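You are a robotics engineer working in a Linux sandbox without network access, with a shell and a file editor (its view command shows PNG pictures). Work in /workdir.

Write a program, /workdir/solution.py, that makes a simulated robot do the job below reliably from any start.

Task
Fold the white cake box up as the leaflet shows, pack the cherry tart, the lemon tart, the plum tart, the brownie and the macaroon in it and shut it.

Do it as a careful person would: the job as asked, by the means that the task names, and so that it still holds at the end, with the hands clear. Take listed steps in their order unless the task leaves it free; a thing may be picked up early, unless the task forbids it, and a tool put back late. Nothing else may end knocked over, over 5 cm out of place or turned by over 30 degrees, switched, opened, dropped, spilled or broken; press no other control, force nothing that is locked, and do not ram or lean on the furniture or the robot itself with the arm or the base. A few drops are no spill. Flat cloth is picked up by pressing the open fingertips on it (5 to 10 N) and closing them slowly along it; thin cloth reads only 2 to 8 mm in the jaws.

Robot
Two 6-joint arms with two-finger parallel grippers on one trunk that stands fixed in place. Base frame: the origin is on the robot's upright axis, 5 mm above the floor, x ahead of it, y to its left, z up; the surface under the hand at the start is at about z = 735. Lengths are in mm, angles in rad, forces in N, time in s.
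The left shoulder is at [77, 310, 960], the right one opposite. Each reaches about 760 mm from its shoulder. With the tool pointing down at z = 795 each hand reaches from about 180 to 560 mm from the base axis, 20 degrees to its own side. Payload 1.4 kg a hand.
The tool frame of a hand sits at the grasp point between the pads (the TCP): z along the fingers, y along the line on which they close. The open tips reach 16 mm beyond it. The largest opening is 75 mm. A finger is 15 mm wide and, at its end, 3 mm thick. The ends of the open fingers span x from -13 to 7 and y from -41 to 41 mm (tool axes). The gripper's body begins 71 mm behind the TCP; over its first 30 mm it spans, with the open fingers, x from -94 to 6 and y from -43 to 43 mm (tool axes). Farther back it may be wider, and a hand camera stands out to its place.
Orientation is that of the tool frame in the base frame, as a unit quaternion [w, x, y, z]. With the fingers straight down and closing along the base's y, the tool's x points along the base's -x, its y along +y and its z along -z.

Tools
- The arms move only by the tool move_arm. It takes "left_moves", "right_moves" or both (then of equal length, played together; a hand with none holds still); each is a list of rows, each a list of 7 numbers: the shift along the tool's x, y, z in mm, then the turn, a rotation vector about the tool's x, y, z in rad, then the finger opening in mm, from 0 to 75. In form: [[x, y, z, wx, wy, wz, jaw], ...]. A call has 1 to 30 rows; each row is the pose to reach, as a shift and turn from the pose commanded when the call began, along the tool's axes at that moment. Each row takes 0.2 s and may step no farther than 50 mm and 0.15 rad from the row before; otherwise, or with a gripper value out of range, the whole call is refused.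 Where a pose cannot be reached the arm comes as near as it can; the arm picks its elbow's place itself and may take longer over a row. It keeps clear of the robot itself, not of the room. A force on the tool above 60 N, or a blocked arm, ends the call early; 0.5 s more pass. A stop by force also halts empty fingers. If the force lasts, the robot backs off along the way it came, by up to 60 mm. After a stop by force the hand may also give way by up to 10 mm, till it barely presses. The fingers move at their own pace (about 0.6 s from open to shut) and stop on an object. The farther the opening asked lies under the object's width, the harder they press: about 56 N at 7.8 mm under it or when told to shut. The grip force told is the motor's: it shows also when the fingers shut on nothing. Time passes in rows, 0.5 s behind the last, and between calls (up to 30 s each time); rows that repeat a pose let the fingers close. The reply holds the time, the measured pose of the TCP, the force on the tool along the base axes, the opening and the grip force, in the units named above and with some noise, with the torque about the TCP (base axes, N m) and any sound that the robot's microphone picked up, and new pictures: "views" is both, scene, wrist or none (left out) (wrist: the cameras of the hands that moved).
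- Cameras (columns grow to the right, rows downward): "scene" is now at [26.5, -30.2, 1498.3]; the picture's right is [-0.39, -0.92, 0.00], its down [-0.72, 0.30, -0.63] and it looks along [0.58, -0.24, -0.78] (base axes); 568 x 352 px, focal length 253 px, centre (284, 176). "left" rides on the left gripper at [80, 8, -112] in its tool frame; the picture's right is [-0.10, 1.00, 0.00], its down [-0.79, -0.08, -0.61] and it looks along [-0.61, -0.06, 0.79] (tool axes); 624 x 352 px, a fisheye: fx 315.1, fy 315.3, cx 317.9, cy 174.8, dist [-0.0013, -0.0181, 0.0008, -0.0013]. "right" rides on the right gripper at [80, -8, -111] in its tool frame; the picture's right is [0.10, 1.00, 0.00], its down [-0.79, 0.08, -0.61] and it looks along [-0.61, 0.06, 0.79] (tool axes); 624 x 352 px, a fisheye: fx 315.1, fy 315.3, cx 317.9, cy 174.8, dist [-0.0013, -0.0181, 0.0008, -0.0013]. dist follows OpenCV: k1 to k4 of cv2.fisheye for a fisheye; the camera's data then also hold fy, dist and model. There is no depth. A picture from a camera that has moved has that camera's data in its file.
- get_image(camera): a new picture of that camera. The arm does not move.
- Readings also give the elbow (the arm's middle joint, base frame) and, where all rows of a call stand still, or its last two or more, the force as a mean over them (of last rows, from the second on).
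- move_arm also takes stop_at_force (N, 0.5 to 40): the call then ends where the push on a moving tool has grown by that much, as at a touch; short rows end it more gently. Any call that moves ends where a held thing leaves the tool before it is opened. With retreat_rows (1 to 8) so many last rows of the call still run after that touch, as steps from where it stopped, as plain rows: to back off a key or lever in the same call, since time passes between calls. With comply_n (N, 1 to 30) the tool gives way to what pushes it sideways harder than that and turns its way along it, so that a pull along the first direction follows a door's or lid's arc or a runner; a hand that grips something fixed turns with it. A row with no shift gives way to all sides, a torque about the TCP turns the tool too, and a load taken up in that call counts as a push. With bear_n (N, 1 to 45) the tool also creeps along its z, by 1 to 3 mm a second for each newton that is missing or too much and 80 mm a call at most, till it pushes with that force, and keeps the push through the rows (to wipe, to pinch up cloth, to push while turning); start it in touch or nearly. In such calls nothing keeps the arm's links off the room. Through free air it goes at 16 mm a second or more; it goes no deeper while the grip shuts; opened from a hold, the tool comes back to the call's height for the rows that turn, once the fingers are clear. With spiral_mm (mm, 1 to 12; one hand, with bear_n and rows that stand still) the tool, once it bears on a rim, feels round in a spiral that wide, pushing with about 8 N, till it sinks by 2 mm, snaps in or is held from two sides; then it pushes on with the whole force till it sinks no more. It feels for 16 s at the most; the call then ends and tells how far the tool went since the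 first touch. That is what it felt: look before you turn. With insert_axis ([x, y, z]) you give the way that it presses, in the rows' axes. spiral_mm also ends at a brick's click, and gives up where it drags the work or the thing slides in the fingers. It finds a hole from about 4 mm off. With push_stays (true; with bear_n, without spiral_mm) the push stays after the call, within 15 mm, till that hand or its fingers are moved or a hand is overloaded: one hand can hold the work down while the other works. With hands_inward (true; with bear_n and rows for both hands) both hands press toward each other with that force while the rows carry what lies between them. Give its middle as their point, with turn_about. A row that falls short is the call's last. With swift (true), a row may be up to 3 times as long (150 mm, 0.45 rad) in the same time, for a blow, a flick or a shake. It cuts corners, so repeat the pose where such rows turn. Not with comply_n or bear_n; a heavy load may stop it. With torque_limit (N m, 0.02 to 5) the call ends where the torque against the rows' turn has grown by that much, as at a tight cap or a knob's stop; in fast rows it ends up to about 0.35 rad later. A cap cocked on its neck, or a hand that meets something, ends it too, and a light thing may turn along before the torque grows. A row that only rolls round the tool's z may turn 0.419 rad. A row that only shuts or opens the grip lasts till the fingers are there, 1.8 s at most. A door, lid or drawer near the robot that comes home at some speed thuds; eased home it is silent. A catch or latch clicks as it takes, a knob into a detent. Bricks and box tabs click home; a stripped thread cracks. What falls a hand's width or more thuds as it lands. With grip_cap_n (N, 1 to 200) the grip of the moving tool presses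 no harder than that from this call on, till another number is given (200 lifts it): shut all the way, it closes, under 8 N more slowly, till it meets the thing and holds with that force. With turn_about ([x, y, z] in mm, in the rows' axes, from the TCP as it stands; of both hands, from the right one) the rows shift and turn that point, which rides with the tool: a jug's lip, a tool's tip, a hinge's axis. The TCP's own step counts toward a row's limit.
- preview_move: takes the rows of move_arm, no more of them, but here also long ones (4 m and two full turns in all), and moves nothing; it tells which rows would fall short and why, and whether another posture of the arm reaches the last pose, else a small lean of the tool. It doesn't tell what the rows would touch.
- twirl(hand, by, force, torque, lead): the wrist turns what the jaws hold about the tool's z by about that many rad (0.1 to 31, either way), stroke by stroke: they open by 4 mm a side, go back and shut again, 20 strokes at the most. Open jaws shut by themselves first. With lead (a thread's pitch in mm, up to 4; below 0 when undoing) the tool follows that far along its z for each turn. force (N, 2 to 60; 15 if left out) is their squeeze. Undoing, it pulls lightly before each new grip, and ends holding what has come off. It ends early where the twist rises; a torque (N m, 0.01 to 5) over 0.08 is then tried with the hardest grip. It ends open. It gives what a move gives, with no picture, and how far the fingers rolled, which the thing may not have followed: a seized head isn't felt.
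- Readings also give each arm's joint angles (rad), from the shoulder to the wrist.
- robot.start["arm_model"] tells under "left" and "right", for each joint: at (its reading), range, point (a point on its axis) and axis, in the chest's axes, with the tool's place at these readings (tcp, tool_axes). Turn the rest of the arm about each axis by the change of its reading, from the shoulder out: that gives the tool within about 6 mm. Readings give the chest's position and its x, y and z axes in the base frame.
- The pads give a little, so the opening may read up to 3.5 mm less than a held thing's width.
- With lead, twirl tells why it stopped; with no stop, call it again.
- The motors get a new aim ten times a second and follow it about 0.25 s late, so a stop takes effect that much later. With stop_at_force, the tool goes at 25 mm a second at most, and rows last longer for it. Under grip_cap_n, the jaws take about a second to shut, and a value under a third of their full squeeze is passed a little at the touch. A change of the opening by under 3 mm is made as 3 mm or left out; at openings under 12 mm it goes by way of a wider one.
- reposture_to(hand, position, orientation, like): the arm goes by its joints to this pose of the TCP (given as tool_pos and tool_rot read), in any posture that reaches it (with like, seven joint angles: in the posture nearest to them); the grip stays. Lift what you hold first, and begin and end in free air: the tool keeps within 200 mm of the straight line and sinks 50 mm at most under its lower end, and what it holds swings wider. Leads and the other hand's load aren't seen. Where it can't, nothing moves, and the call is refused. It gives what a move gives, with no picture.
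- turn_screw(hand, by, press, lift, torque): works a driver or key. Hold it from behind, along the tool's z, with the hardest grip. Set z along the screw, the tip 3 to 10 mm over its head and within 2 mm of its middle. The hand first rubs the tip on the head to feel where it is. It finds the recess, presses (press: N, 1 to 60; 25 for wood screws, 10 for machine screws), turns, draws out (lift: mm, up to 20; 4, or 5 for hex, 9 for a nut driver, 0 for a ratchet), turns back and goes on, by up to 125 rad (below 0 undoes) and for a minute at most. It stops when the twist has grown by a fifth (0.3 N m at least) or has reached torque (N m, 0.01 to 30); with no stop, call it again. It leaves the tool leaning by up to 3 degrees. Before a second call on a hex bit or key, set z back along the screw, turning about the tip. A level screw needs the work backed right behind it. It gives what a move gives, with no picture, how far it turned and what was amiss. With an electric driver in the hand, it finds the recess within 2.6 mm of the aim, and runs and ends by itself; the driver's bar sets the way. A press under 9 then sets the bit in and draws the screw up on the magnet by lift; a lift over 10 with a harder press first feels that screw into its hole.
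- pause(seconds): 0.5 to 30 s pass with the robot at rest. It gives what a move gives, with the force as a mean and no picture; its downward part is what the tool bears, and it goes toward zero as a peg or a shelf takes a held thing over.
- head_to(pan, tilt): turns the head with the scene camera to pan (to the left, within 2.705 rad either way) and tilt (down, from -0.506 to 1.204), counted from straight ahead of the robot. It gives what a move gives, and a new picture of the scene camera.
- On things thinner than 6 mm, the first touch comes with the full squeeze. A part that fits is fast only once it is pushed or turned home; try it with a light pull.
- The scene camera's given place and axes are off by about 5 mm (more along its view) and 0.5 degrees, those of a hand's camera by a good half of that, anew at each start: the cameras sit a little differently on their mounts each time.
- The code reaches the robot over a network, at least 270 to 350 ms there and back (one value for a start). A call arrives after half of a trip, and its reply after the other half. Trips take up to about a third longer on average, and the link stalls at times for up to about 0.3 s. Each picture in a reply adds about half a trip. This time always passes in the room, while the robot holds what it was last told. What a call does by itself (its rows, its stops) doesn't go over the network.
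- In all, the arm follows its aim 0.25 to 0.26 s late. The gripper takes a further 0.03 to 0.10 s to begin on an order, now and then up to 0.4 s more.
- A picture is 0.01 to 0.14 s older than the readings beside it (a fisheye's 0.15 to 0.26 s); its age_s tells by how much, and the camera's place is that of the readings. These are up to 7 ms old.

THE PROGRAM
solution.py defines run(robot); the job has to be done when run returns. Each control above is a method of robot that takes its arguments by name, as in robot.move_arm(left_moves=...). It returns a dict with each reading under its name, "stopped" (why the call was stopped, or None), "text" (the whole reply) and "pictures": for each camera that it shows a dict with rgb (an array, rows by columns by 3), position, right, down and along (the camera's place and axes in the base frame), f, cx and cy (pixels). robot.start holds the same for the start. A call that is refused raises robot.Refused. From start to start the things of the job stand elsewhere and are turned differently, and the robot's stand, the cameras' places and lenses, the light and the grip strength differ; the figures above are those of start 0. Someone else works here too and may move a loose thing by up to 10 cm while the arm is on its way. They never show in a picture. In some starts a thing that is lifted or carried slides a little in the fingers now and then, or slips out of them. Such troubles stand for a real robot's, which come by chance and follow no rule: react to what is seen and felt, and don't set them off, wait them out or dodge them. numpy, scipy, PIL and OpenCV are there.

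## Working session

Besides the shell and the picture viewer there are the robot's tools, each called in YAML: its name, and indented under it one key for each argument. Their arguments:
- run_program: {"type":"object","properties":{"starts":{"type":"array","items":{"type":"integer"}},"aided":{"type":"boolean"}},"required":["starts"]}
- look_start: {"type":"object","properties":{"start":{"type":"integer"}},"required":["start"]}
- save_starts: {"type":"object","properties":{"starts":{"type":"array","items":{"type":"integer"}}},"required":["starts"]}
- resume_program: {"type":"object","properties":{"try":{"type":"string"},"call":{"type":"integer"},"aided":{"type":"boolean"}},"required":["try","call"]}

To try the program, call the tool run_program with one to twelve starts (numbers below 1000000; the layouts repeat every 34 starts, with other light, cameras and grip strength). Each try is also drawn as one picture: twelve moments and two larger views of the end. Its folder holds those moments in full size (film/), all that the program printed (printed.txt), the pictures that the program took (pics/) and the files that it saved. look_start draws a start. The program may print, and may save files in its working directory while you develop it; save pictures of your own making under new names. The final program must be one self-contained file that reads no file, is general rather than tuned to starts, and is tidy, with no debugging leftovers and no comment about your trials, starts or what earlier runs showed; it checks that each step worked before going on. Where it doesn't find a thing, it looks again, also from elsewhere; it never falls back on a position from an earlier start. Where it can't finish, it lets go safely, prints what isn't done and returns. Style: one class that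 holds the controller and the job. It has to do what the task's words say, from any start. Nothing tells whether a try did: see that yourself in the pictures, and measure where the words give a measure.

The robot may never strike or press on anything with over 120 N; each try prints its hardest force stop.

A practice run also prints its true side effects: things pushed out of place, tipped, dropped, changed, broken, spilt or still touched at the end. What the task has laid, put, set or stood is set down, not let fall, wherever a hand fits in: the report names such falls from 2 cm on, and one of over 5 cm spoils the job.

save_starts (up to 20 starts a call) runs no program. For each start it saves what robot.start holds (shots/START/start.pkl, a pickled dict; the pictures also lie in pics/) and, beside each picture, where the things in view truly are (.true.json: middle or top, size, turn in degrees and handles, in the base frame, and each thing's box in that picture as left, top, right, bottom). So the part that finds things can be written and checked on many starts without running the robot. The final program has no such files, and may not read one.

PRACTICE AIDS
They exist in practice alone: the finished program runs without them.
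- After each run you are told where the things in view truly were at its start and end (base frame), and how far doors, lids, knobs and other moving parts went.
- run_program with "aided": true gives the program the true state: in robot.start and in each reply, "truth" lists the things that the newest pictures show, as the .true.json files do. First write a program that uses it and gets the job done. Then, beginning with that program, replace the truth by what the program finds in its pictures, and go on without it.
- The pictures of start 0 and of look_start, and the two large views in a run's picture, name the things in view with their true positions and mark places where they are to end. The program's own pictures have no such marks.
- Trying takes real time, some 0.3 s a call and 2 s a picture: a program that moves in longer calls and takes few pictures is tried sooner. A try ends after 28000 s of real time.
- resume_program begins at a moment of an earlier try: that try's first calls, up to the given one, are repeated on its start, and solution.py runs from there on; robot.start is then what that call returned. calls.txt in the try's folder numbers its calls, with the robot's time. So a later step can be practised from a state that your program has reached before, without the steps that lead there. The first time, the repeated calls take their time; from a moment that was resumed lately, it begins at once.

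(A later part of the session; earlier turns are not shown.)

```bash
cd /workdir; sed -n 1,175p dev/p1_arm.py
```

```text
class CakeBoxPacker:
    def __init__(self, robot):
        self.robot = robot
        self.reading = dict(robot.start)
        self.chest = np.array([0, 0, robot.start['chest position'][2]])
        self.mount = {hand: np.zeros(3) for hand in HANDS}
        self.x = np.zeros(35 + len(NAMES))
        offsets = [.015, .025, .025, .035, .035, .05]
        self.P = np.diag(np.r_[[300, 300, 12, .001, .001, 2], offsets, SLACK_SD, offsets, SLACK_SD,
                               [5, 5, 7, .009, .009, .009], [.01] * (len(NAMES) - 1)] ** 2)
        self.x[[*PLACE, 2]] = *WORKPLACE, 740.
        self.aim, self.goal = {}, {}
        for hand in HANDS:
            self.aim[hand], self.goal[hand] = self.joints(hand), Way(self.tool(hand), 75.)
        self.rims = self.rim_points()
        self.skin = self.skin_points()
        self.hulls = [ConvexHull(part).equations for part in [FINGER] + BODY]
        self.scenery = {}
        self.table = self.free = np.full(GRID.shape[:2], 100, np.float32)
        self.calibrated, self.adrift = set(), set()
        self.board = np.zeros(GRID.shape[:2], bool)
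        self.white, self.loose, self.packed = {}, {}, {}
        self.clicks = self.failures = 0
        self.slippery = False

    # ------------------------------------------------------------------ kinematics

    def forward(self, hand, q):
        """The tool's pose at these joint angles, the Jacobian, and a point on each joint's axis."""
        R, t = np.eye(3), self.chest
        points, axes = np.empty((6, 3)), np.empty((6, 3))
        for i in range(6):
            points[i], axes[i] = R @ AXIS_POINTS[i] + t, R @ AXES[i]
            R = R @ rotation(AXES[i] * q[i])
            t = points[i] - R @ AXIS_POINTS[i]
        mirror = MIRROR[hand]
        tool = mirror @ pose(R, t) @ TOOL @ mirror
        points, axes = apply(mirror, points), apply(mirror, axes) * mirror[1, 1]
        return tool, np.vstack([np.cross(axes, tool[:3, 3] - points).T, axes.T]), points

    def solve(self, hand, target, leeway=0.):
        """The joint readings that truly put the tool at the target; None if there are none."""
        M = MIRROR[hand] @ nudged(target, -self.x[SLACK[hand]]) @ MIRROR[hand] @ inverse(TOOL)
        wrist = apply(M, AXIS_POINTS[5]) - self.chest - AXIS_POINTS[0]
        swing = np.arctan2(wrist[1], wrist[0])
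        R = rotation(-swing * UP) @ M[:3, :3]
        pitch, bend, roll = np.arctan2(R[0, 1], R[2, 1]), np.arccos(np.clip(R[1, 1], -1, 1)), np.arctan2(R[1, 0], -R[1, 2])
        pitch = (pitch + np.pi / 2) % (2 * np.pi) - np.pi / 2
        out, up = np.hypot(*wrist[:2]) - 20 - 74 * np.sin(pitch), wrist[2] - 74 * np.cos(pitch)
        upper, fore, kink = 264., np.hypot(60, 245), np.arctan2(60, 245)
        cosine = (out ** 2 + up ** 2 - upper ** 2 - fore ** 2) / (2 * upper * fore)
        if abs(cosine) > 1:
            return None
        elbow = np.arccos(cosine)
        shoulder = np.arctan2(out, up) - np.arctan2(fore * np.sin(elbow), upper + fore * cosine)
        q = np.array([swing, shoulder, elbow + kink, pitch - shoulder - elbow - kink, bend, roll]) - self.x[OFFSETS[hand]]
        return q if np.all((q > SPAN[0] - leeway) & (q < SPAN[1] + leeway)) else None

    def joints(self, hand):
        return np.delete(self.reading[hand + '_joint angles'], 2)

    def read_tool(self, hand):
        return pose(self.forward(hand, self.joints(hand))[0][:3, :3], self.reading[hand + '_tool_pos'])

    def tool(self, hand, x=None):
        """Where the tool truly is, as far as the filter knows."""
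        x = self.x if x is None else x
        q = self.joints(hand)
        bent = gap(self.forward(hand, q)[0], self.forward(hand, q + x[OFFSETS[hand]])[0])
        return nudged(nudged(self.read_tool(hand), bent), x[SLACK[hand]])

    # ------------------------------------------------------------------ motion

    def call(self, name, **arguments):
        before = {hand: self.read_tool(hand) for hand in HANDS}
        reply = getattr(self.robot, name)(**arguments)
        self.reading.update(reply)
        self.clicks += sum(line.count('click') for line in reply['text'].splitlines() if line.startswith('heard'))
        for hand in HANDS:
            moved = gap(before[hand], self.read_tool(hand))
            keep = np.exp(-np.linalg.norm(moved[:3]) / 200 - np.linalg.norm(moved[3:]))
            part = SLACK[hand]
            self.x[part] *= keep
            self.P[part] *= keep
            self.P[:, part] *= keep
            self.P[part, part] += np.diag((1 - keep ** 2) * SLACK_SD ** 2)
        return reply

    def rows(self, hand, ways, speed):
        """Waypoints cut into steps of one row each."""
        rows, here = [], self.goal[hand]
        for way in ways:
            way = way._replace(jaw=here.jaw if way.jaw is None else way.jaw)
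            twist, stride = gap(here.pose, way.pose), .2 * (way.speed or speed)
            count = int(np.ceil(max(np.linalg.norm(twist[:3]) / min(stride, 40), np.abs(way.push - here.push)[:3].max() / 8,
                                    np.linalg.norm(twist[3:]) / min(.12, stride / 120), 1)))
            rows += [Way(nudged(here.pose, twist * share), way.jaw, here.push + (way.push - here.push) * share)
                     for share in np.arange(1, count + 1) / count]
            here = way
        return rows

    def give(self, hand, q, push):
        """How far the soft joints give under a push."""
        return push @ self.forward(hand, q)[1] / STIFFNESS if push.any() else np.zeros(6)

    def sprung(self, hand, q, push):
        """The command under which the joints rest at q and exert the push, or as much of it as they may."""
        give = self.give(hand, q, push)
        return q + give * MOST_GIVE / max(MOST_GIVE, *np.abs(give))

    def aims(self, hand, rows):
        """The joint angles to command for the rows, each joint led by its friction."""
        aims, at, lead = [], self.joints(hand), 0.
        for row in rows:
            q = self.solve(hand, row.pose, leeway=.1)
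            if q is None:
                raise Trouble(f'the {hand} arm cannot reach a pose')
            want = np.clip((q - at) / .003, -1, 1)
            lead = np.where(np.abs(want) > .1, want, .6 * lead)
            at = np.clip(at, q + (lead - 1) * JOINT_LAG, q + (lead + 1) * JOINT_LAG)
            aims.append(self.sprung(hand, q, row.push) + lead * JOINT_LAG)
        return np.clip(aims, SPAN[0] + .004, SPAN[1] - .004)

    def move(self, speed=200., hold=0, views=None, grip=None, slips=4, **ways):
        """Takes one or both hands through their waypoints, and holds the last for some rows.

        The robot stops when the card slides out of a grip; the move is then taken up again, so many times at most.
        """
        rows = {hand: self.rows(hand, way, speed) for hand, way in ways.items()}
        count = max(map(len, rows.values())) + hold
        rows = {hand: own + own[-1:] * (count - len(own)) for hand, own in rows.items()}
        aims = {hand: np.vstack([self.aim[hand], self.aims(hand, own)]) for hand, own in rows.items()}
        poses = {hand: [self.forward(hand, q)[0] for q in own] for hand, own in aims.items()}
        places = [0.]
        for k in range(count):
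            size = np.max([np.linalg.norm(gap(own[k], own[k + 1]).reshape(2, 3), axis=1) / [48, .144] for own in poses.values()])
            places += list(np.linspace(k, k + 1, int(size) + 2)[1:])
        for first in range(1, len(places), 30):
            part = places[first:first + 30]
            arguments = {'views': views} if views and part[-1] == count else {}
            if grip:
                arguments['grip_cap_n'] = grip
            sent = {hand: np.transpose([np.interp(part, range(count + 1), own) for own in aims[hand].T]) for hand in rows}
            for hand in rows:
                back = inverse(self.forward(hand, self.aim[hand])[0])
                moves = [back @ self.forward(hand, q)[0] for q in sent[hand]]
                arguments[hand + '_moves'] = [[*map(float, M[:3, 3]), *map(float, rotvec(M[:3, :3])),
                                               float(rows[hand][int(np.ceil(place)) - 1].jaw)] for M, place in zip(moves, part)]
            reply = self.call('move_arm', **arguments)
            for hand in rows:
                self.aim[hand], self.goal[hand] = sent[hand][-1], rows[hand][int(np.ceil(part[-1])) - 1]
            if reply['stopped'] or 'out of reach' in reply['text']:
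                rest = {hand: [way] for hand, way in self.goal.items() if way.push.any()}
                for hand in HANDS if reply['stopped'] else rows:
                    self.aim[hand], self.goal[hand] = self.joints(hand), Way(self.tool(hand), self.goal[hand].jaw)
                    self.adrift.add(hand)
                slip = re.search(r'row (\d+).*left the tool', reply['stopped'] or '')
                if not (slip and slips):
                    raise Trouble(f"a move ended early ({reply['stopped'] or 'out of reach'})")
                done = min(int(part[int(slip[1]) - 1]), count - 1)
                return self.move(speed, 0, views, grip, slips - 1, **rest | {hand: own[done:] for hand, own in rows.items()})
        return reply

    # ------------------------------------------------------------------ keeping clear

    @staticmethod
    def skin_points():
        """Points all over the flat blank, for each panel."""
        skin = {}
        for name, (_, _, _, outline) in PANELS.items():
            low, high = np.min(outline, 0) + .5, np.max(outline, 0) - .5
            grid = np.stack(np.meshgrid(*(np.linspace(a, b, int((b - a) / 11) + 2) for a, b in zip(low, high))), -1)
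            grid = grid.reshape(-1, 2)[inside(outline, grid.reshape(-1, 2))]
            skin[name] = np.c_[grid, np.full(len(grid), CARD / 2)]
```

```bash
cd /workdir; python3 - <<'E'
import re
p='dev/p0_head.py'; s=open(p).read(); s=s.replace("'side': (163, 77, 75)","'side': (163, 84, 75)"); open(p,'w').write(s)
p='dev/p4_fold.py'; s=open(p).read()
s=s.replace("""            self.move(**{hand: roll[::-2] + level[:-3:-1]}, speed=45, hold=3); rep""","""            undo = [way._replace(push=way.push / 5) for way in roll[-1:] * 3 + roll[::-2]]
            self.move(**{hand: undo + level[-2:]}, speed=45, hold=3); rep""")
open(p,'w').write(s)
E
W=150 dev/nt.sh 128_1 56 100; W=150 dev/nt.sh 128_34 52 80
```

```text
 56 see 0.87 sideR=77 bearR=90 
 60 FOLD THE LEFT BACK EAR IN ((left 45 -115 -90 25) r+1/0/30) room 18 cpu 1
 66 see 0.74 sideL=82 bearL=4 moved [-3.5 -4.5 -2.2] 
 69 see 0.76 sideL=82 bearL=7 moved [-3.4 -2.7 -1.5] 
 72 see 0.76 sideL=82 bearL=6 
 72 FAIL an ear springs back too far ['fold_ear:1282']
 77 see 0.78 sideL=82 bearL=6 
 78 see 0.84 sideL=84 bearL=6 
 78 FOLD THE LEFT BACK EAR IN ((left 45 -115 -120 25) r+1/0/30) room 26 cpu 1
 80 see 0.70 
 85 see 0.74 sideL=82 bearL=9 moved [-2.8 -3.1 -1.4] 
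 88 see 0.75 sideL=82 bearL=9 
 91 see 0.75 sideL=82 bearL=11 
 91 FAIL an ear springs back too far ['fold_ear:1282']
 96 see 0.80 sideL=82 bearL=8 
 97 see 0.80 sideL=81 bearL=10 
 97 FOLD THE LEFT BACK EAR IN ((left 45 -115 -120 25) r+1/0/30) room 25 cpu 1
 98 see 0.70 
 54 FOLD THE LEFT BACK EAR IN ((left 45 -60 -60 38) r+1/0/30) room 18 cpu 1
 59 see 0.84 ERR sideR 78/71
 61 see 0.70 sideL=80 bearL=3 moved [-3.1 -0.7 -1.2] ERR sideR 77/71
 62 see 0.80 ERR sideR 76/71
 64 see 0.72 sideL=80 bearL=5 moved [-3.2 0.2 -0.1] 
 67 see 0.72 sideL=81 bearL=6 
 67 FAIL an ear springs back too far ['fold_ear:1282']
 73 see 0.78 sideL=82 bearL=6 
 74 see 0.83 sideL=83 bearL=5 
 74 FOLD THE LEFT BACK EAR IN ((left 45 -115 -120 38) r+1/0/30) room 26 cpu 1
 77 see 0.71 
```

```bash
cd /workdir; python3 dev/fl.py 128_40;  W=150 dev/nt.sh 128_23 76 92; W=150 dev/nt.sh 128_9 0 30
```

```text
t40
sideR 11 r+1/25/22) (-3.0 8:-3)w48g0>0 (-3.0 10:-3)w50g0>0 (-3.7 10:2)w49g0>0 (-3.0 9:1)w48g0>0 (-3.0 10:2)w50g0>0>-0>0
sideR 54 r-1/-50/0) (-3.0 10:-3)w50g0>7 (-3.0 11:1)w53g11>14>27>48>77
sideL 84 r+1/0/0) (-1.6 15:-9)w50g0>1 (-1.6 14:-9)w50g0>3 (-2.3 15:-9)w63g17>10>24>42>76>81
top 162 r+1/0/0 (-3.7 P24 12:2)w49g0>2 (-3.0 P24 11:-0)w49g0>1 (-2.3 P24 12:1)w48g0>3 (-3.7 P24 12:3)w47g2>8>13>17>21>25>36>71
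front 211 r+1/0/0>18>36
front 215 l+1/45/0)>92
wingR 233 r-1/-25/0 (-2.3 11:-4)w38g0>1 (-2.3 11:-3)w38g0>0 (-2.3 12:-2)w40g0>1 (-2.3 P24 10:-8)w40g0>0 (-2.3 P24 9:-5)w40g0>0>-0>-0
wingR 287 r-1/0/0 (-2.3 10:-3)w38g0>0 (-2.3 11:-1)w39g0>0 (-3.0 10:4)w38g0>7 (-2.3 11:2)w51g9>19>93
wingL 327 r+1/0/0 (-1.6 15:-9)w38g0>0 (-3.0 14:5)w40g0>1 (-3.0 14:6)w38g0>2 (-3.0 15:8)w41g0>2 (-3.0 15:-9)w45g0>12>35>91
flap 375 r-1/0/0 (-3.0 12:4)w42g0>0 (-3.7 13:6)w41g0>7 (-3.0 12:5)w52g5>23>60
 77 see 0.81 sideR=79 fearR=82 
 80 SLIDE [434.7 -208.6 175. ] -> [445. -275. 193.]
 80 grip (sideR r+1/0/0 0) 15 of 15
 81 see 0.71 
 82 FAIL the jaws did not close on the wall ['make_room:2103', 'make_room:1647', 'slide:2105', 'slide:1562']
 85 see 0.79 sideL=84 fearL=0 
 86 see 0.80 sideL=83 fearL=3 
 86 SLIDE [431.8 -208.3 175.1] -> [445. -250. 193.]
 86 grip (sideR r+1/0/0 0) 15 of 15
 90 see 0.65 moved [-6.2 2.1 -0.2] 
 90 FOLD THE LEFT FRONT EAR IN ((left 45 -162 -90 38) r-1/0/30) room 10 cpu 7
 3 tips right True [0.3 -3.1 -1. ]
 3 see 0.96 moved [10.2 -0.4 0.3] 
 4 see 0.95 moved [3.5 0.4 0.3] 
 7 tips left True [3.3 0.7 -3.6]
 7 see 0.91 moved [-2.4 5.1 -0.3] 
 12 see 0.99 moved [16.7 26.5 0. ] 
 12 DRAG [498.3 -246.9 11.4] -> [482. -288.6 11.4]
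 12 FAIL the arms do not reach ['make_room:2103', 'make_room:1650']
 14 see 0.95 sideR=2 sideL=-0 
 15 see 0.99 sideR=-1 sideL=1 
 17 see 0.98 moved [7.7 16.7 -0.1] 
 17 DRAG [482.8 -287.7 11.6] -> [471.4 -309.5 11.5]
 17 FOLD ONE SIDE UP (sideL r-1/-50/22) room 21 cpu 1
 25 level -2.3 P30 9,9,8,7,5,-3
 26 bend sideL plan 29 lift 59 22.1
 27 see 0.96 sideL=7 
```

```bash
cd /workdir; cat > dev/er.py <<'E'
import sys,glob,re,collections
D=collections.defaultdict(list)
for d in sorted(glob.glob('/workdir/runs/'+sys.argv[1]+'_start*')):
    try: L=open(d+'/notes.txt').read().split('\n')
    except: continue
    st=None
    for l in L:
        m=re.search(r'EAR IN \(\((.*?)\) (\S+)\)',l)
        if m: st=m[2]; new=True
        elif re.match(r' *\d+ [A-Z]{3,} ',l): st=None
        m=st and re.search(r'see .* ([bf]ear.)=(-?\d+)',l)
        if m:
            if new: D[m[1],st].append(d.split('/')[-1].replace('start','')+':' if int(m[2])<(85 if m[1][0]=='b' else 66) else ''); new=False
            D[m[1],st][-1]+=('>' if D[m[1],st][-1][-1:].isdigit() else '')+m[2]
for k,v in sorted(D.items()): print(*k,*v)
E
python3 dev/er.py '1[0-9][0-9]'; cat dev/e_ear.py
```

```text
bearL r+1/0/20 90 91 90 90 90 90 90 90 90
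bearL r+1/0/30 128_1:4>7>6 128_1:9>9>11 128_1:12>90 128_34:3>5>6 128_34:7>91 128_39:5>10>91
bearL r-1/0/10 90
bearL r-1/0/20 91 90 90 88 90 90 90
bearL r-1/0/30 90 91 93 90
bearR r+1/0/10 91 92
bearR r+1/0/20 89 89 89 90 91 91 90 90 89 90 90 90 91 90
bearR r-1/0/20 92 95 90 90 90 90 92 90
fearL l+1/0/20 82 82
fearL l+1/0/30 78 78 78 80 79 79 80 79 79 79
fearL r+1/0/10 87 85 85
fearL r-1/0/30 103 82 74 82 74 100 75 74 85
fearR l+1/0/20 80
fearR l-1/0/10 84 84 85
fearR l-1/0/20 80 83 83 84 82 84 80 81 82 80 82 80 82 82 83 82 81
fearR l-1/0/30 80 78 79
def exp(s):
    name,st='bearR',Stance('right',1,0,20)
    frame,sense=s.crease('sideR'),-1; flare=8.5
    def at(inner,outer,beyond,tilt=0,height=12): return s.astride(frame,st._replace(along=sense*(83.2+beyond)),inner,tilt,inner+outer,height)
    path=[(-17-flare,29+flare,46),(2-flare,10+flare,46),(8,10+flare,43),(16,10+flare,39),(28,10+flare,24),(33,9+flare,5),(28,4,-18),(6.5,1.5,-28)]
    s.move(right=[at(*path[0],0,62),at(*path[0])],speed=60)
    for k in range(1,len(path)):
        r=s.move(right=[at(*p) for p in finer(path[k-1:k+1],3)],speed=60,hold=1,grip=10,views='wrist')
        T=inverse(s.box())@s.tool('right'); j=s.reading['right_gripper_width']/2+1.2
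        s.say(k,apply(T,TIP+[[0,j,0],[0,-j,0]]).round().tolist(),s.truth[name]['now'],s.truth['sideR']['now'],s.reading['right_ft_force'],s.truth['white cake box']['centre'],np.degrees(T[:3,2]).round())
```

```bash
cd /workdir; grep -n . runs/128_start1/calls.txt | sed -n '62,67p' | cut -c1-140; cat > dev/e_ear.py <<'E'
def exp(s):
    name,st='bearL',Stance('right',1,0,30)
    for end in (43,52):
        frame,sense=s.crease('sideL'),1; flare=6
        def at(inner,outer,beyond,tilt=0,height=12): return s.astride(frame,st._replace(along=sense*(83.2+beyond)),inner,tilt,inner+outer,height)
        path=[(-17-flare,29+flare,end),(2-flare,10+flare,end),(8,10+flare,end-3),(16,10+flare,end-6),(22,10+flare,end-13),(28,10+flare,end-21),(33,9+flare,5),(28,4,-18)]
        s.move(right=[at(*path[0],0,62),at(*path[0])],speed=60)
        for k in range(1,len(path)):
            r=s.move(right=[at(*p) for p in finer(path[k-1:k+1],3)],speed=60,hold=1,grip=10,views='wrist')
            T=inverse(s.box())@s.tool('right'); j=s.reading['right_gripper_width']/2+1.2
            s.say(k,apply(T,TIP+[[0,j,0],[0,-j,0]]).round().tolist(),s.truth[name]['now'],s.truth['sideL']['now'],s.reading['right_ft_force'],s.truth['white cake box']['centre'])
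        s.see(s.move(right=[at(52,2,-20),at(52,16,-20),at(52,16,-20,0,62),at(37,38,5,0,75)],speed=80,hold=2,views='both'),name)
E
dev/mk.sh dev/e_ear.py runs/128_start1 64
```

```text
62:62 301.3 s move_arm
63:63 308.2 s move_arm
64:64 309.3 s move_arm
65:65 317.0 s move_arm
66:66 321.3 s move_arm
67:67 324.6 s move_arm
```

resume_program:
  try: "128_start1"
  call: 64
  aided: true

```text
start 1: the program ran to its end; ended at 354 s after 18 calls; force stops 0; side effects: cake box front is still touched; picture: runs/130_start1/film.png
truly, at the start (base frame, mm): white cake box middle [507.0, -183.0, 744.0], turned -161.0 degrees; cherry tart middle [500.0, 230.0, 765.0], turned 52.0 degrees; white cake box inside top [508.0, -185.0, 745.0], turned -161.0 degrees; lemon tart middle [450.0, 168.0, 765.0], turned 89.0 degrees; plum tart middle [400.0, 106.0, 765.0], turned 126.0 degrees; brownie middle [420.0, 249.0, 766.0], turned 60.0 degrees; macaroon middle [363.0, 179.0, 767.0], turned 52.0 degrees; cooling board middle [421.0, 191.0, 748.0], turned 142.0 degrees; white cake box right front ear middle [361.0, -117.0, 744.0], turned to 0.0 degrees (shut 90.0, open 0.0); white cake box inner wall middle [458.0, -37.0, 744.0], turned to 0.0 degrees (shut 90.0, open 0.0); white cake box right side middle [396.0, -220.0, 744.0], turned to 0.0 degrees (shut 90.0, open 0.0); white cake box wall top middle [465.0, -59.0, 744.0], turned to -0.0 degrees (shut 90.0, open 0.0); white cake box front wall middle [473.0, -82.0, 744.0], turned to -0.0 degrees (shut 90.0, open 0.0); white cake box right back ear middle [430.0, -321.0, 744.0], turned to 0.0 degrees (shut 90.0, open 0.0); white cake box left front ear middle [583.0, -43.0, 744.0], turned to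 0.0 degrees (shut 90.0, open 0.0); white cake box back wall middle [541.0, -285.0, 744.0], turned to -0.0 degrees (shut 90.0, open 0.0)
truly, at the end (base frame, mm): white cake box middle [430.0, -178.0, 744.0], turned -168.0 degrees; cherry tart middle [500.0, 230.0, 765.0], turned 52.0 degrees; white cake box inside top [430.0, -179.0, 745.0], turned -168.0 degrees; lemon tart middle [450.0, 168.0, 765.0], turned 89.0 degrees; plum tart middle [400.0, 106.0, 765.0], turned 126.0 degrees; brownie middle [420.0, 249.0, 766.0], turned 60.0 degrees; macaroon middle [363.0, 179.0, 767.0], turned 52.0 degrees; white cake box wall top middle [402.0, -49.0, 744.0], turned to 1.6 degrees (shut 90.0, open 0.0); white cake box front wall middle [407.0, -73.0, 744.0], turned to -0.1 degrees (shut 90.0, open 0.0); white cake box right front ear middle [309.0, -92.0, 764.0], turned to 1.0 degrees (shut 90.0, open 0.0); white cake box inner wall middle [398.0, -26.0, 744.0], turned to 0.0 degrees (shut 90.0, open 0.0); white cake box left back ear middle [525.0, -251.0, 767.0], turned to 69.1 degrees (shut 90.0, open 0.0); white cake box left side middle [527.0, -157.0, 764.0], turned to 82.7 degrees (shut 90.0, open 0.0); white cake box right side middle [331.0, -199.0, 764.0], turned to 77.2 degrees (shut 90.0, open 0.0); white cake box back wall middle [452.0, -282.0, 744.0], turned to 0.0 degrees (shut 90.0, open 0.0); white cake box left front ear middle [505.0, -50.0, 764.0], turned to -3.3 degrees (shut 90.0, open 0.0)
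truly, parts that move: white cake box right front ear turns from 90 (shut) to 0 (open) degrees: 0 at the start, -13.4 to 1 on the way, 1 at the end; white cake box inner wall turns from 90 (shut) to 0 (open) degrees: 0 at the start, 0 to 0 on the way, 0 at the end; white cake box right side turns from 90 (shut) to 0 (open) degrees: 0 at the start, 0 to 140.8 on the way, 77.2 at the end; white cake box wall top turns from 90 (shut) to 0 (open) degrees: -0 at the start, -0 to 1.6 on the way, 1.6 at the end; white cake box front wall turns from 90 (shut) to 0 (open) degrees: -0 at the start, -0.1 to 1.7 on the way, -0.1 at the end; white cake box right back ear turns from 90 (shut) to 0 (open) degrees: 0 at the start, -13.4 to 172 on the way, 89.4 at the end; white cake box left front ear turns from 90 (shut) to 0 (open) degrees: 0 at the start, -17.5 to 1 on the way, -3.3 at the end; white cake box back wall turns from 90 (shut) to 0 (open) degrees: -0 at the start, -5 to 0.1 on the way, 0 at the end
```

```bash
cd /workdir; cat $(ls -d runs/130*)/notes.txt | cut -c1-170
```

```text
 66 1 [[-118.0, 126.0, 16.0], [-103.0, 126.0, 16.0]] 8.6 88.9 [-4.1, -1.6, -0.3] [430.0, -177.0, 744.0]
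 67 2 [[-121.0, 125.0, 19.0], [-95.0, 125.0, 18.0]] 14.4 96.7 [1.2, -0.4, -0.9] [430.0, -177.0, 744.0]
 68 3 [[-125.0, 124.0, 20.0], [-91.0, 124.0, 19.0]] 15.4 101.2 [1.6, -1.6, -1.5] [430.0, -177.0, 744.0]
 69 4 [[-129.0, 122.0, 23.0], [-88.0, 122.0, 20.0]] 15.0 105.2 [4.5, -1.3, -0.7] [430.0, -177.0, 744.0]
 70 5 [[-130.0, 120.0, 25.0], [-84.0, 119.0, 22.0]] 14.8 111.5 [2.1, -2.5, 0.8] [430.0, -177.0, 745.0]
 71 6 [[-132.0, 116.0, 29.0], [-83.0, 114.0, 25.0]] 14.3 114.0 [7.8, -3.0, 0.0] [430.0, -177.0, 746.0]
 72 7 [[-124.0, 92.0, 31.0], [-88.0, 91.0, 27.0]] 8.6 111.0 [3.4, -5.1, 0.1] [430.0, -177.0, 744.0]
 73   see 0.74 bearL=3   ERR box[-5.1  1.8 -0. ] 0.2 t0
 75 1 [[-117.0, 135.0, 17.0], [-103.0, 135.0, 17.0]] 10.0 85.8 [10.4, 2.8, -2.2] [430.0, -178.0, 744.0]
 76 2 [[-120.0, 133.0, 18.0], [-94.0, 133.0, 17.0]] 18.1 90.5 [3.1, 0.0, -0.9] [430.0, -178.0, 744.0]
 77 3 [[-121.0, 133.0, 19.0], [-86.0, 133.0, 18.0]] 23.2 95.1 [6.5, 0.6, -0.1] [430.0, -178.0, 744.0]
 78 4 [[-119.0, 129.0, 20.0], [-78.0, 129.0, 19.0]] 36.4 94.4 [3.0, 0.1, -0.7] [430.0, -178.0, 744.0]
 79 5 [[-116.0, 120.0, 20.0], [-69.0, 120.0, 20.0]] 55.7 92.9 [2.0, -1.4, 0.2] [430.0, -178.0, 744.0]
 80 6 [[-111.0, 96.0, 20.0], [-60.0, 96.0, 20.0]] 95.9 92.4 [1.4, -1.3, 0.7] [430.0, -178.0, 744.0]
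 81 7 [[-101.0, 69.0, 20.0], [-65.0, 69.0, 20.0]] 133.7 89.0 [1.8, 0.8, 0.2] [430.0, -178.0, 744.0]
 82   see 0.79 bearL=70   ERR box[-5.1  2.  -0. ] 0.2 t0
 82 END t 353 cpu 2
```

```bash
cd /workdir; python3 - <<'E'
p='dev/p4_fold.py'; s=open(p).read()
s=s.replace("""        pinch, end = 6.5 if name.startswith('bear') else 22.5, 52 - .3 * stance.pitch
""","""        pinch = 6.5 if name.startswith('bear') else 22.5
        end = 36 + .6 * stance.pitch if stance.flip == sense else 52 - .3 * stance.pitch
""")
open(p,'w').write(s)
E
cat dev/p5_plan.py
```

```text
    # ------------------------------------------------------------------ moving the box to where the arms reach

    @staticmethod
    def laid(places, points):
        """Points of the box frame, seen from above, for each place (x, y, yaw) of the box."""
        spots = (places[:, 0] + 1j * places[:, 1])[:, None] + np.exp(1j * places[:, 2:]) * (points[:, 0] + 1j * points[:, 1])
        return np.dstack([spots.real, spots.imag])

    def footing(self, places):
        """For places of the box: how far it keeps from other things, and how far its floor and all of it are on the table."""
        points = apply(inverse(self.box()), self.box_points())[:, :2]
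        hull = points[ConvexHull(points).vertices]
        outline = cells(self.laid(places, finer([*hull, hull[0]], 6)))
        floor = cells(self.laid(places, np.array(PANELS['floor'][3])))
        return sample(self.free, outline).min(1), sample(self.table, floor).min(1), sample(self.table, outline).min(1)

    def juts_out(self):
        """Whether the box has slid too far over the table's edge."""
        return self.footing(self.x[None, PLACE])[1][0] < -45

    def slide_path(self, target):
        """Places along the shortest clear way for the box to the target; None if there is none."""
        middle = apply(inverse(self.box()), self.box_points()).mean(0, keepdims=True)
        ends = np.array([self.x[PLACE], target])
        ends[:, :2] = self.laid(ends, middle)[:, 0]
        turn, paths = wrapped(target[2] - self.x[5]), []
        for by in [turn] + [turn - 2 * np.pi * np.sign(turn)] * int(abs(turn) > 2):
            ends[1, 2] = ends[0, 2] + by
            for dx, dy, share in product(range(-120, 121, 30), range(-120, 121, 30), (.5, .1, .9)):
                via = np.array([*ends[:, :2].mean(0) + [dx, dy], ends[0, 2] + by * share])
                paths.append(finer([ends[0], via, ends[1]], 6 + int(4 * abs(turn))))
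        paths = np.array(sorted(paths, key=lambda path: np.linalg.norm(np.diff(path, axis=0) * [1, 1, 150], axis=1).sum()))
        places = paths.reshape(-1, 3)
        places[:, :2] = self.laid(places, -middle)[:, 0]
        free, floor, _ = (part.reshape(len(paths), -1) for part in self.footing(places))
        clear = (free.min(1) > min(free[0, 0] - 1, 12)) & (floor.min(1) > min(floor[0, 0] - 1, -60))
        return places.reshape(paths.shape)[clear.argmax()] if clear.any() else None

    def pinching(self, grip, place, height=18, jaw=0):
        """The jaws round a wall of the box, if that lay at the place."""
        name, stance, tilt = grip
        x = self.x.copy()
        x[PLACE] = place
        return self.fingertip(self.box(x) @ inverse(self.box()) @ self.crease(name), stance,
                              polar(height, 90 - tilt) + [-3.4 if name == 'front' else 1, 0], tilt, jaw)

    def slide_grip(self, path):
        """The wall, stance and tilt by which the box gets farthest along a path, and that part of the path."""
        points, best = self.obstacles(box=False), (1, None)
        own = self.box_points()
        at_first = np.vstack([points, own[own[:, 2] > self.x[2] + 75], self.contents()])
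        walls = [name for name in ('sideR', 'sideL', 'front') if self.angle(name) > 70]
        tilts = (0,) if 'front' in walls else (0, 20)
        for tilt, stance, name in product(tilts, self.stances(('right', 'left'), (0, 35, -35), (0, 15, 28)), walls):
            at = partial(self.pinching, (name, stance, tilt))
            if self.room(stance.hand, [at(path[0], z, 44) for z in (18, 70)], at_first) > 3:
                count = 0
                while count < len(path) and self.room(stance.hand, [at(path[count], z) for z in (18, 70)], points) > 3:
                    count += 1
                best = max(best, (count, (name, stance, tilt)), key=lambda item: item[0])
                if count == len(path):
                    break
        return best[1], path[:best[0]]

    def slide(self, target):
        """Takes the box by a standing wall and slides it to a place, with new grips as they are needed."""
        for _ in range(6):
            if np.linalg.norm(target[:2] - self.x[:2]) < 8 and abs(wrapped(target[2] - self.x[5])) < .05:
                return
            path = self.slide_path(target)
            grip, path = (None, None) if path is None else self.slide_grip(path)
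            if grip is None:
                break
            hand, at = grip[1].hand, partial(self.pinching, grip)
            self.calibrate(hand)
            self.park(OTHER[hand])
            self.hover(hand, lambda: at(self.x[PLACE], 70, 44))
            if np.linalg.norm(path[0, :2] - self.x[:2]) > 10:
                continue
            here, there = self.x[PLACE], path[-1]
            self.move(**{hand: [at(here, 70, 44), at(here, 18, 44), at(here)]}, speed=80, hold=5, grip=25)
            if self.reading[hand + '_gripper_width'] > 14:
                raise Trouble('the jaws did not close on the wall')
            self.move(**{hand: [at(place) for place in path[1:]]}, speed=70, hold=2)
            self.x[PLACE] = there
            self.see(self.move(**{hand: [at(there, 18, 44)] * 3 + [at(there, 70, 44)]}, speed=80, hold=2, grip=200, views='both'))
        raise Trouble('the box cannot be slid to where the arms reach it')

    def drag(self, step):
        """Draws the box under a fingertip to a place near by where the step has room."""
        shifts = np.array([shift for shift in product(range(-120, 121, 15), range(-120, 121, 15), [0]) if any(shift)])
        shifts = shifts[np.argsort(np.linalg.norm(shifts, axis=1) + np.linalg.norm(self.x[PLACE] + shifts - WORKPLACE, axis=1) / 2)]
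        places = self.x[PLACE] + shifts
        free, floor, _ = self.footing(np.vstack([places + 10 * unit(shifts), self.x[PLACE]]))
        best, shift = 0, None
        for i in np.flatnonzero((free > min(free[-1] - 1, 12))[:-1] & (floor[:-1] > 15)):
            merit = self.prospects(places[i], [step])
            if merit > best + .03:
                best, shift = merit, shifts[i] + 10 * unit(shifts[i])
            if best > 1.3:
                break
        if shift is None:
            raise Trouble('there is no place at which the arms reach the box')
        points = self.obstacles()

        def ways(option):
            hand, lean = option
            spot = apply(self.box(), [0, 60, CARD + .1 * lean])
            R, force = self.downward(hand, spot, lean=lean), -12 * UP

            def at(offset, push=0 * UP):
                return Way(pose(R, spot + offset - R @ TIP), 0., np.r_[push, np.cross(R @ TIP, push)])

            return [at(60 * UP), at(5 * UP), at(-UP)._replace(speed=30), at(0, force), at(0, force + 4 * unit(shift)),
                    at(shift, force + 4 * unit(shift)), at(shift, force), at(shift + 3 * UP), at(shift + 70 * UP)]

        room, option = self.roomiest(product(('right', 'left'), (20, 35, 45)), lambda each: self.room(each[0], ways(each), points))
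        if room < 0:
            raise Trouble('the box is out of reach')
        hand = option[0]
        self.calibrate(hand)
        self.park(OTHER[hand])
        self.hover(hand, lambda: ways(option)[0])
        reply = self.move(**{hand: ways(option)}, speed=60, hold=2, views='both')
        self.x[PLACE] += shift
        self.loosen(20, 8)
        self.see(reply)

    def prospects(self, place, steps):
        """For how many of the steps in a row there is room with the box at a place; the fraction tells how much."""
        saved, least, count = self.x, AMPLE, 0
        self.x = saved.copy()
        self.x[PLACE] = place
        for step in steps:
            room = step.plan()[0]
            if room < ENOUGH + 5:
                break
            least, count = min(least, room), count + 1
        self.x = saved
        return count and count + least / AMPLE / 2

    def best_place(self, steps, margin=8):
        """A free place for the box at which the most steps can be done; None if the first can be done nowhere.

        The floor keeps a margin to the table's edge, or juts out a little if it has to.
        """
        shifts = np.array(list(product(range(-75, 136, 15), range(-225, 126, 25), np.radians(range(-40, 41, 8)))))
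        places = WORKPLACE + shifts
        free, floor, whole = self.footing(places)
        cost = ((shifts / [30, 60, .22]) ** 2).sum(1) + np.clip(20 - whole, 0, 60) / 12
        places = places[[i for i in np.argsort(cost) if free[i] > 18 and floor[i] > margin]]
        best, few = (0, None), [*places[:24], *places[24:300:8], *places[300::25]]
        for count, place in enumerate([*few, *places[24:]]):
            if best[0] > len(steps) or best[0] and count >= len(few):
                break
            merit = self.prospects(place, steps)
            if merit > best[0] and self.slide_path(place) is not None:
                best = (merit, place)
        return best[1] if best[0] or margin < 0 else self.best_place(steps, -30)

    def make_room(self, steps):
        """Moves the box if the first of the steps lacks room. Returns how the hands stand for that step."""
        room, choice = steps[0].plan()
        if room < ENOUGH or self.juts_out():
            if self.slide_grip([self.x[PLACE]] * 2)[0] is None or self.failures == 2:
                self.drag(steps[0])
            elif (place := self.best_place(steps)) is not None:
                self.slide(place)
            room, choice = steps[0].plan()
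        if room < 0:
            raise Trouble('the arms do not reach')
        return choice
```

```bash
cd /workdir; rm -f /tmp/*.png; python3 - <<'E'
import sys; sys.path.insert(0,'dev')
from ov import *
L=load(runs('128_start23')[0])
for k,r,e in L:
    if e and 81<=e['n']<=88 and r: print(e['n'],e.get('tag'),r['stopped'],r['right_gripper_width'],r['right_grasp_force'],r['right_ft_force'])
E
python3 dev/ov.py 2 1 128_23:sr:81
```

```text
81 slide/slide/hover None 43.9 0.0 [0.4, 0.3, 0.5]
82 make_room/slide/slide None 15.2 0.1 [-2.0, -0.9, -0.7]
83 failed/let_go/lift_off None 33.1 0.1 [0.2, -0.6, 0.9]
84 let_go/lift_off/park None 75.0 0.0 [-0.5, 1.1, -1.7]Traceback (most recent call last):
  File "<stdin>", line 5, in <module>
KeyError: 'right_gripper_width'
```

```bash
cd /workdir; python3 - <<'E'
import sys; sys.path.insert(0,'dev')
from ov import *
for d in runs('128_start*'):
    L=load(d); out=[]
    for k,r,e in L:
        if e and r and e['args'].get('grip_cap_n') in(25,30):
            h='right' if 'right_moves' in e['args'] else 'left'; out.append(f"{e['n']}:{e['args']['grip_cap_n']}:{r[h+'_gripper_width']}/{r[h+'_grasp_force']:.0f}")
    print(d[-7:],*out)
E
```

```text
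_start1 28:25:9.9/0 177:25:2.5/51 223:25:4.3/0 232:30:2.2/31 233:30:2.4/32 241:25:4.1/0
start19 50:25:10.9/0 118:25:2.2/58 141:25:11.8/0 187:25:10.6/0 196:30:2.4/34 197:30:2.2/34 205:25:12.3/0
start23 28:25:2.1/55 82:25:15.2/0 88:25:12.0/0 126:25:12.0/0 227:25:12.0/0 236:30:2.5/34 237:30:2.3/33 245:25:3.0/2
start31 33:25:2.5/31 37:25:2.2/55 93:25:12.0/0 166:25:11.7/0 238:25:11.7/0 246:30:2.4/28 256:25:2.2/56 264:30:2.4/29 265:30:2.4/29 271:25:12.2/0
start33 89:25:11.9/0 128:25:2.6/24 168:25:12.6/0 198:25:9.2/0 206:30:2.4/30 207:30:2.4/30 214:25:2.6/49
start34 135:25:11.1/0 208:25:10.4/0 217:30:2.5/30 218:30:2.4/29 226:25:4.8/0
start36 29:25:10.7/0 119:25:12.8/0 192:25:10.7/0 200:30:2.6/31 201:30:2.3/31 209:25:8.1/0
start38 35:25:8.1/0 81:25:12.2/0 145:25:11.5/0 166:25:11.8/0 199:25:7.8/0 207:30:2.2/28 208:30:2.2/28 214:25:11.8/0
start39 75:25:11.9/0 226:25:11.9/0 235:30:2.4/34 236:30:2.4/33 244:25:11.9/0
start40 82:25:12.0/0 285:25:12.0/0 404:25:12.2/0 412:30:2.6/34 413:30:2.3/31 421:25:12.5/0
start41 30:25:2.4/50
_start9 44:25:4.8/1 75:25:2.3/41 96:25:2.5/50 136:25:3.4/5 187:25:5.2/0 209:25:2.5/50 239:25:4.6/0 248:30:2.5/33 249:30:2.3/32 256:25:2.3/50
```

```bash
cd /workdir; sed -i 's/speed=80, hold=5, grip=25)/speed=80, hold=9, grip=25)/' dev/p5_plan.py; sed -i 's/\*\[at(0)\] \* 5\]/*[at(0)] * 8]/' dev/p4_fold.py; dev/mk.sh; W=300 dev/fk.sh 3 7
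```

```text
== 3:  63 SLIDE [ 355.2 -300.5 202.2] -> [ 400. -225. 185.];110 SLIDE [ 400. -225. 185.] -> [ 400. -275. 145.];144 SLIDE [ 400.4 -275.9 148.6] -> [ 385. -150. 209.];230 SLIDE [ 385. -150. 209.] -> [ 415. -125. 177.];307 END t 998 cpu 69;
== 7:  44 SLIDE [ 468.2 -308.7 159.5] -> [ 415. -125. 185.];203 SLIDE [ 415. -125. 185.] -> [ 415. -175. 193.];219 SLIDE [ 415. -175. 193.] -> [ 430. -100. 185.];299 END t 984 cpu 47;
```

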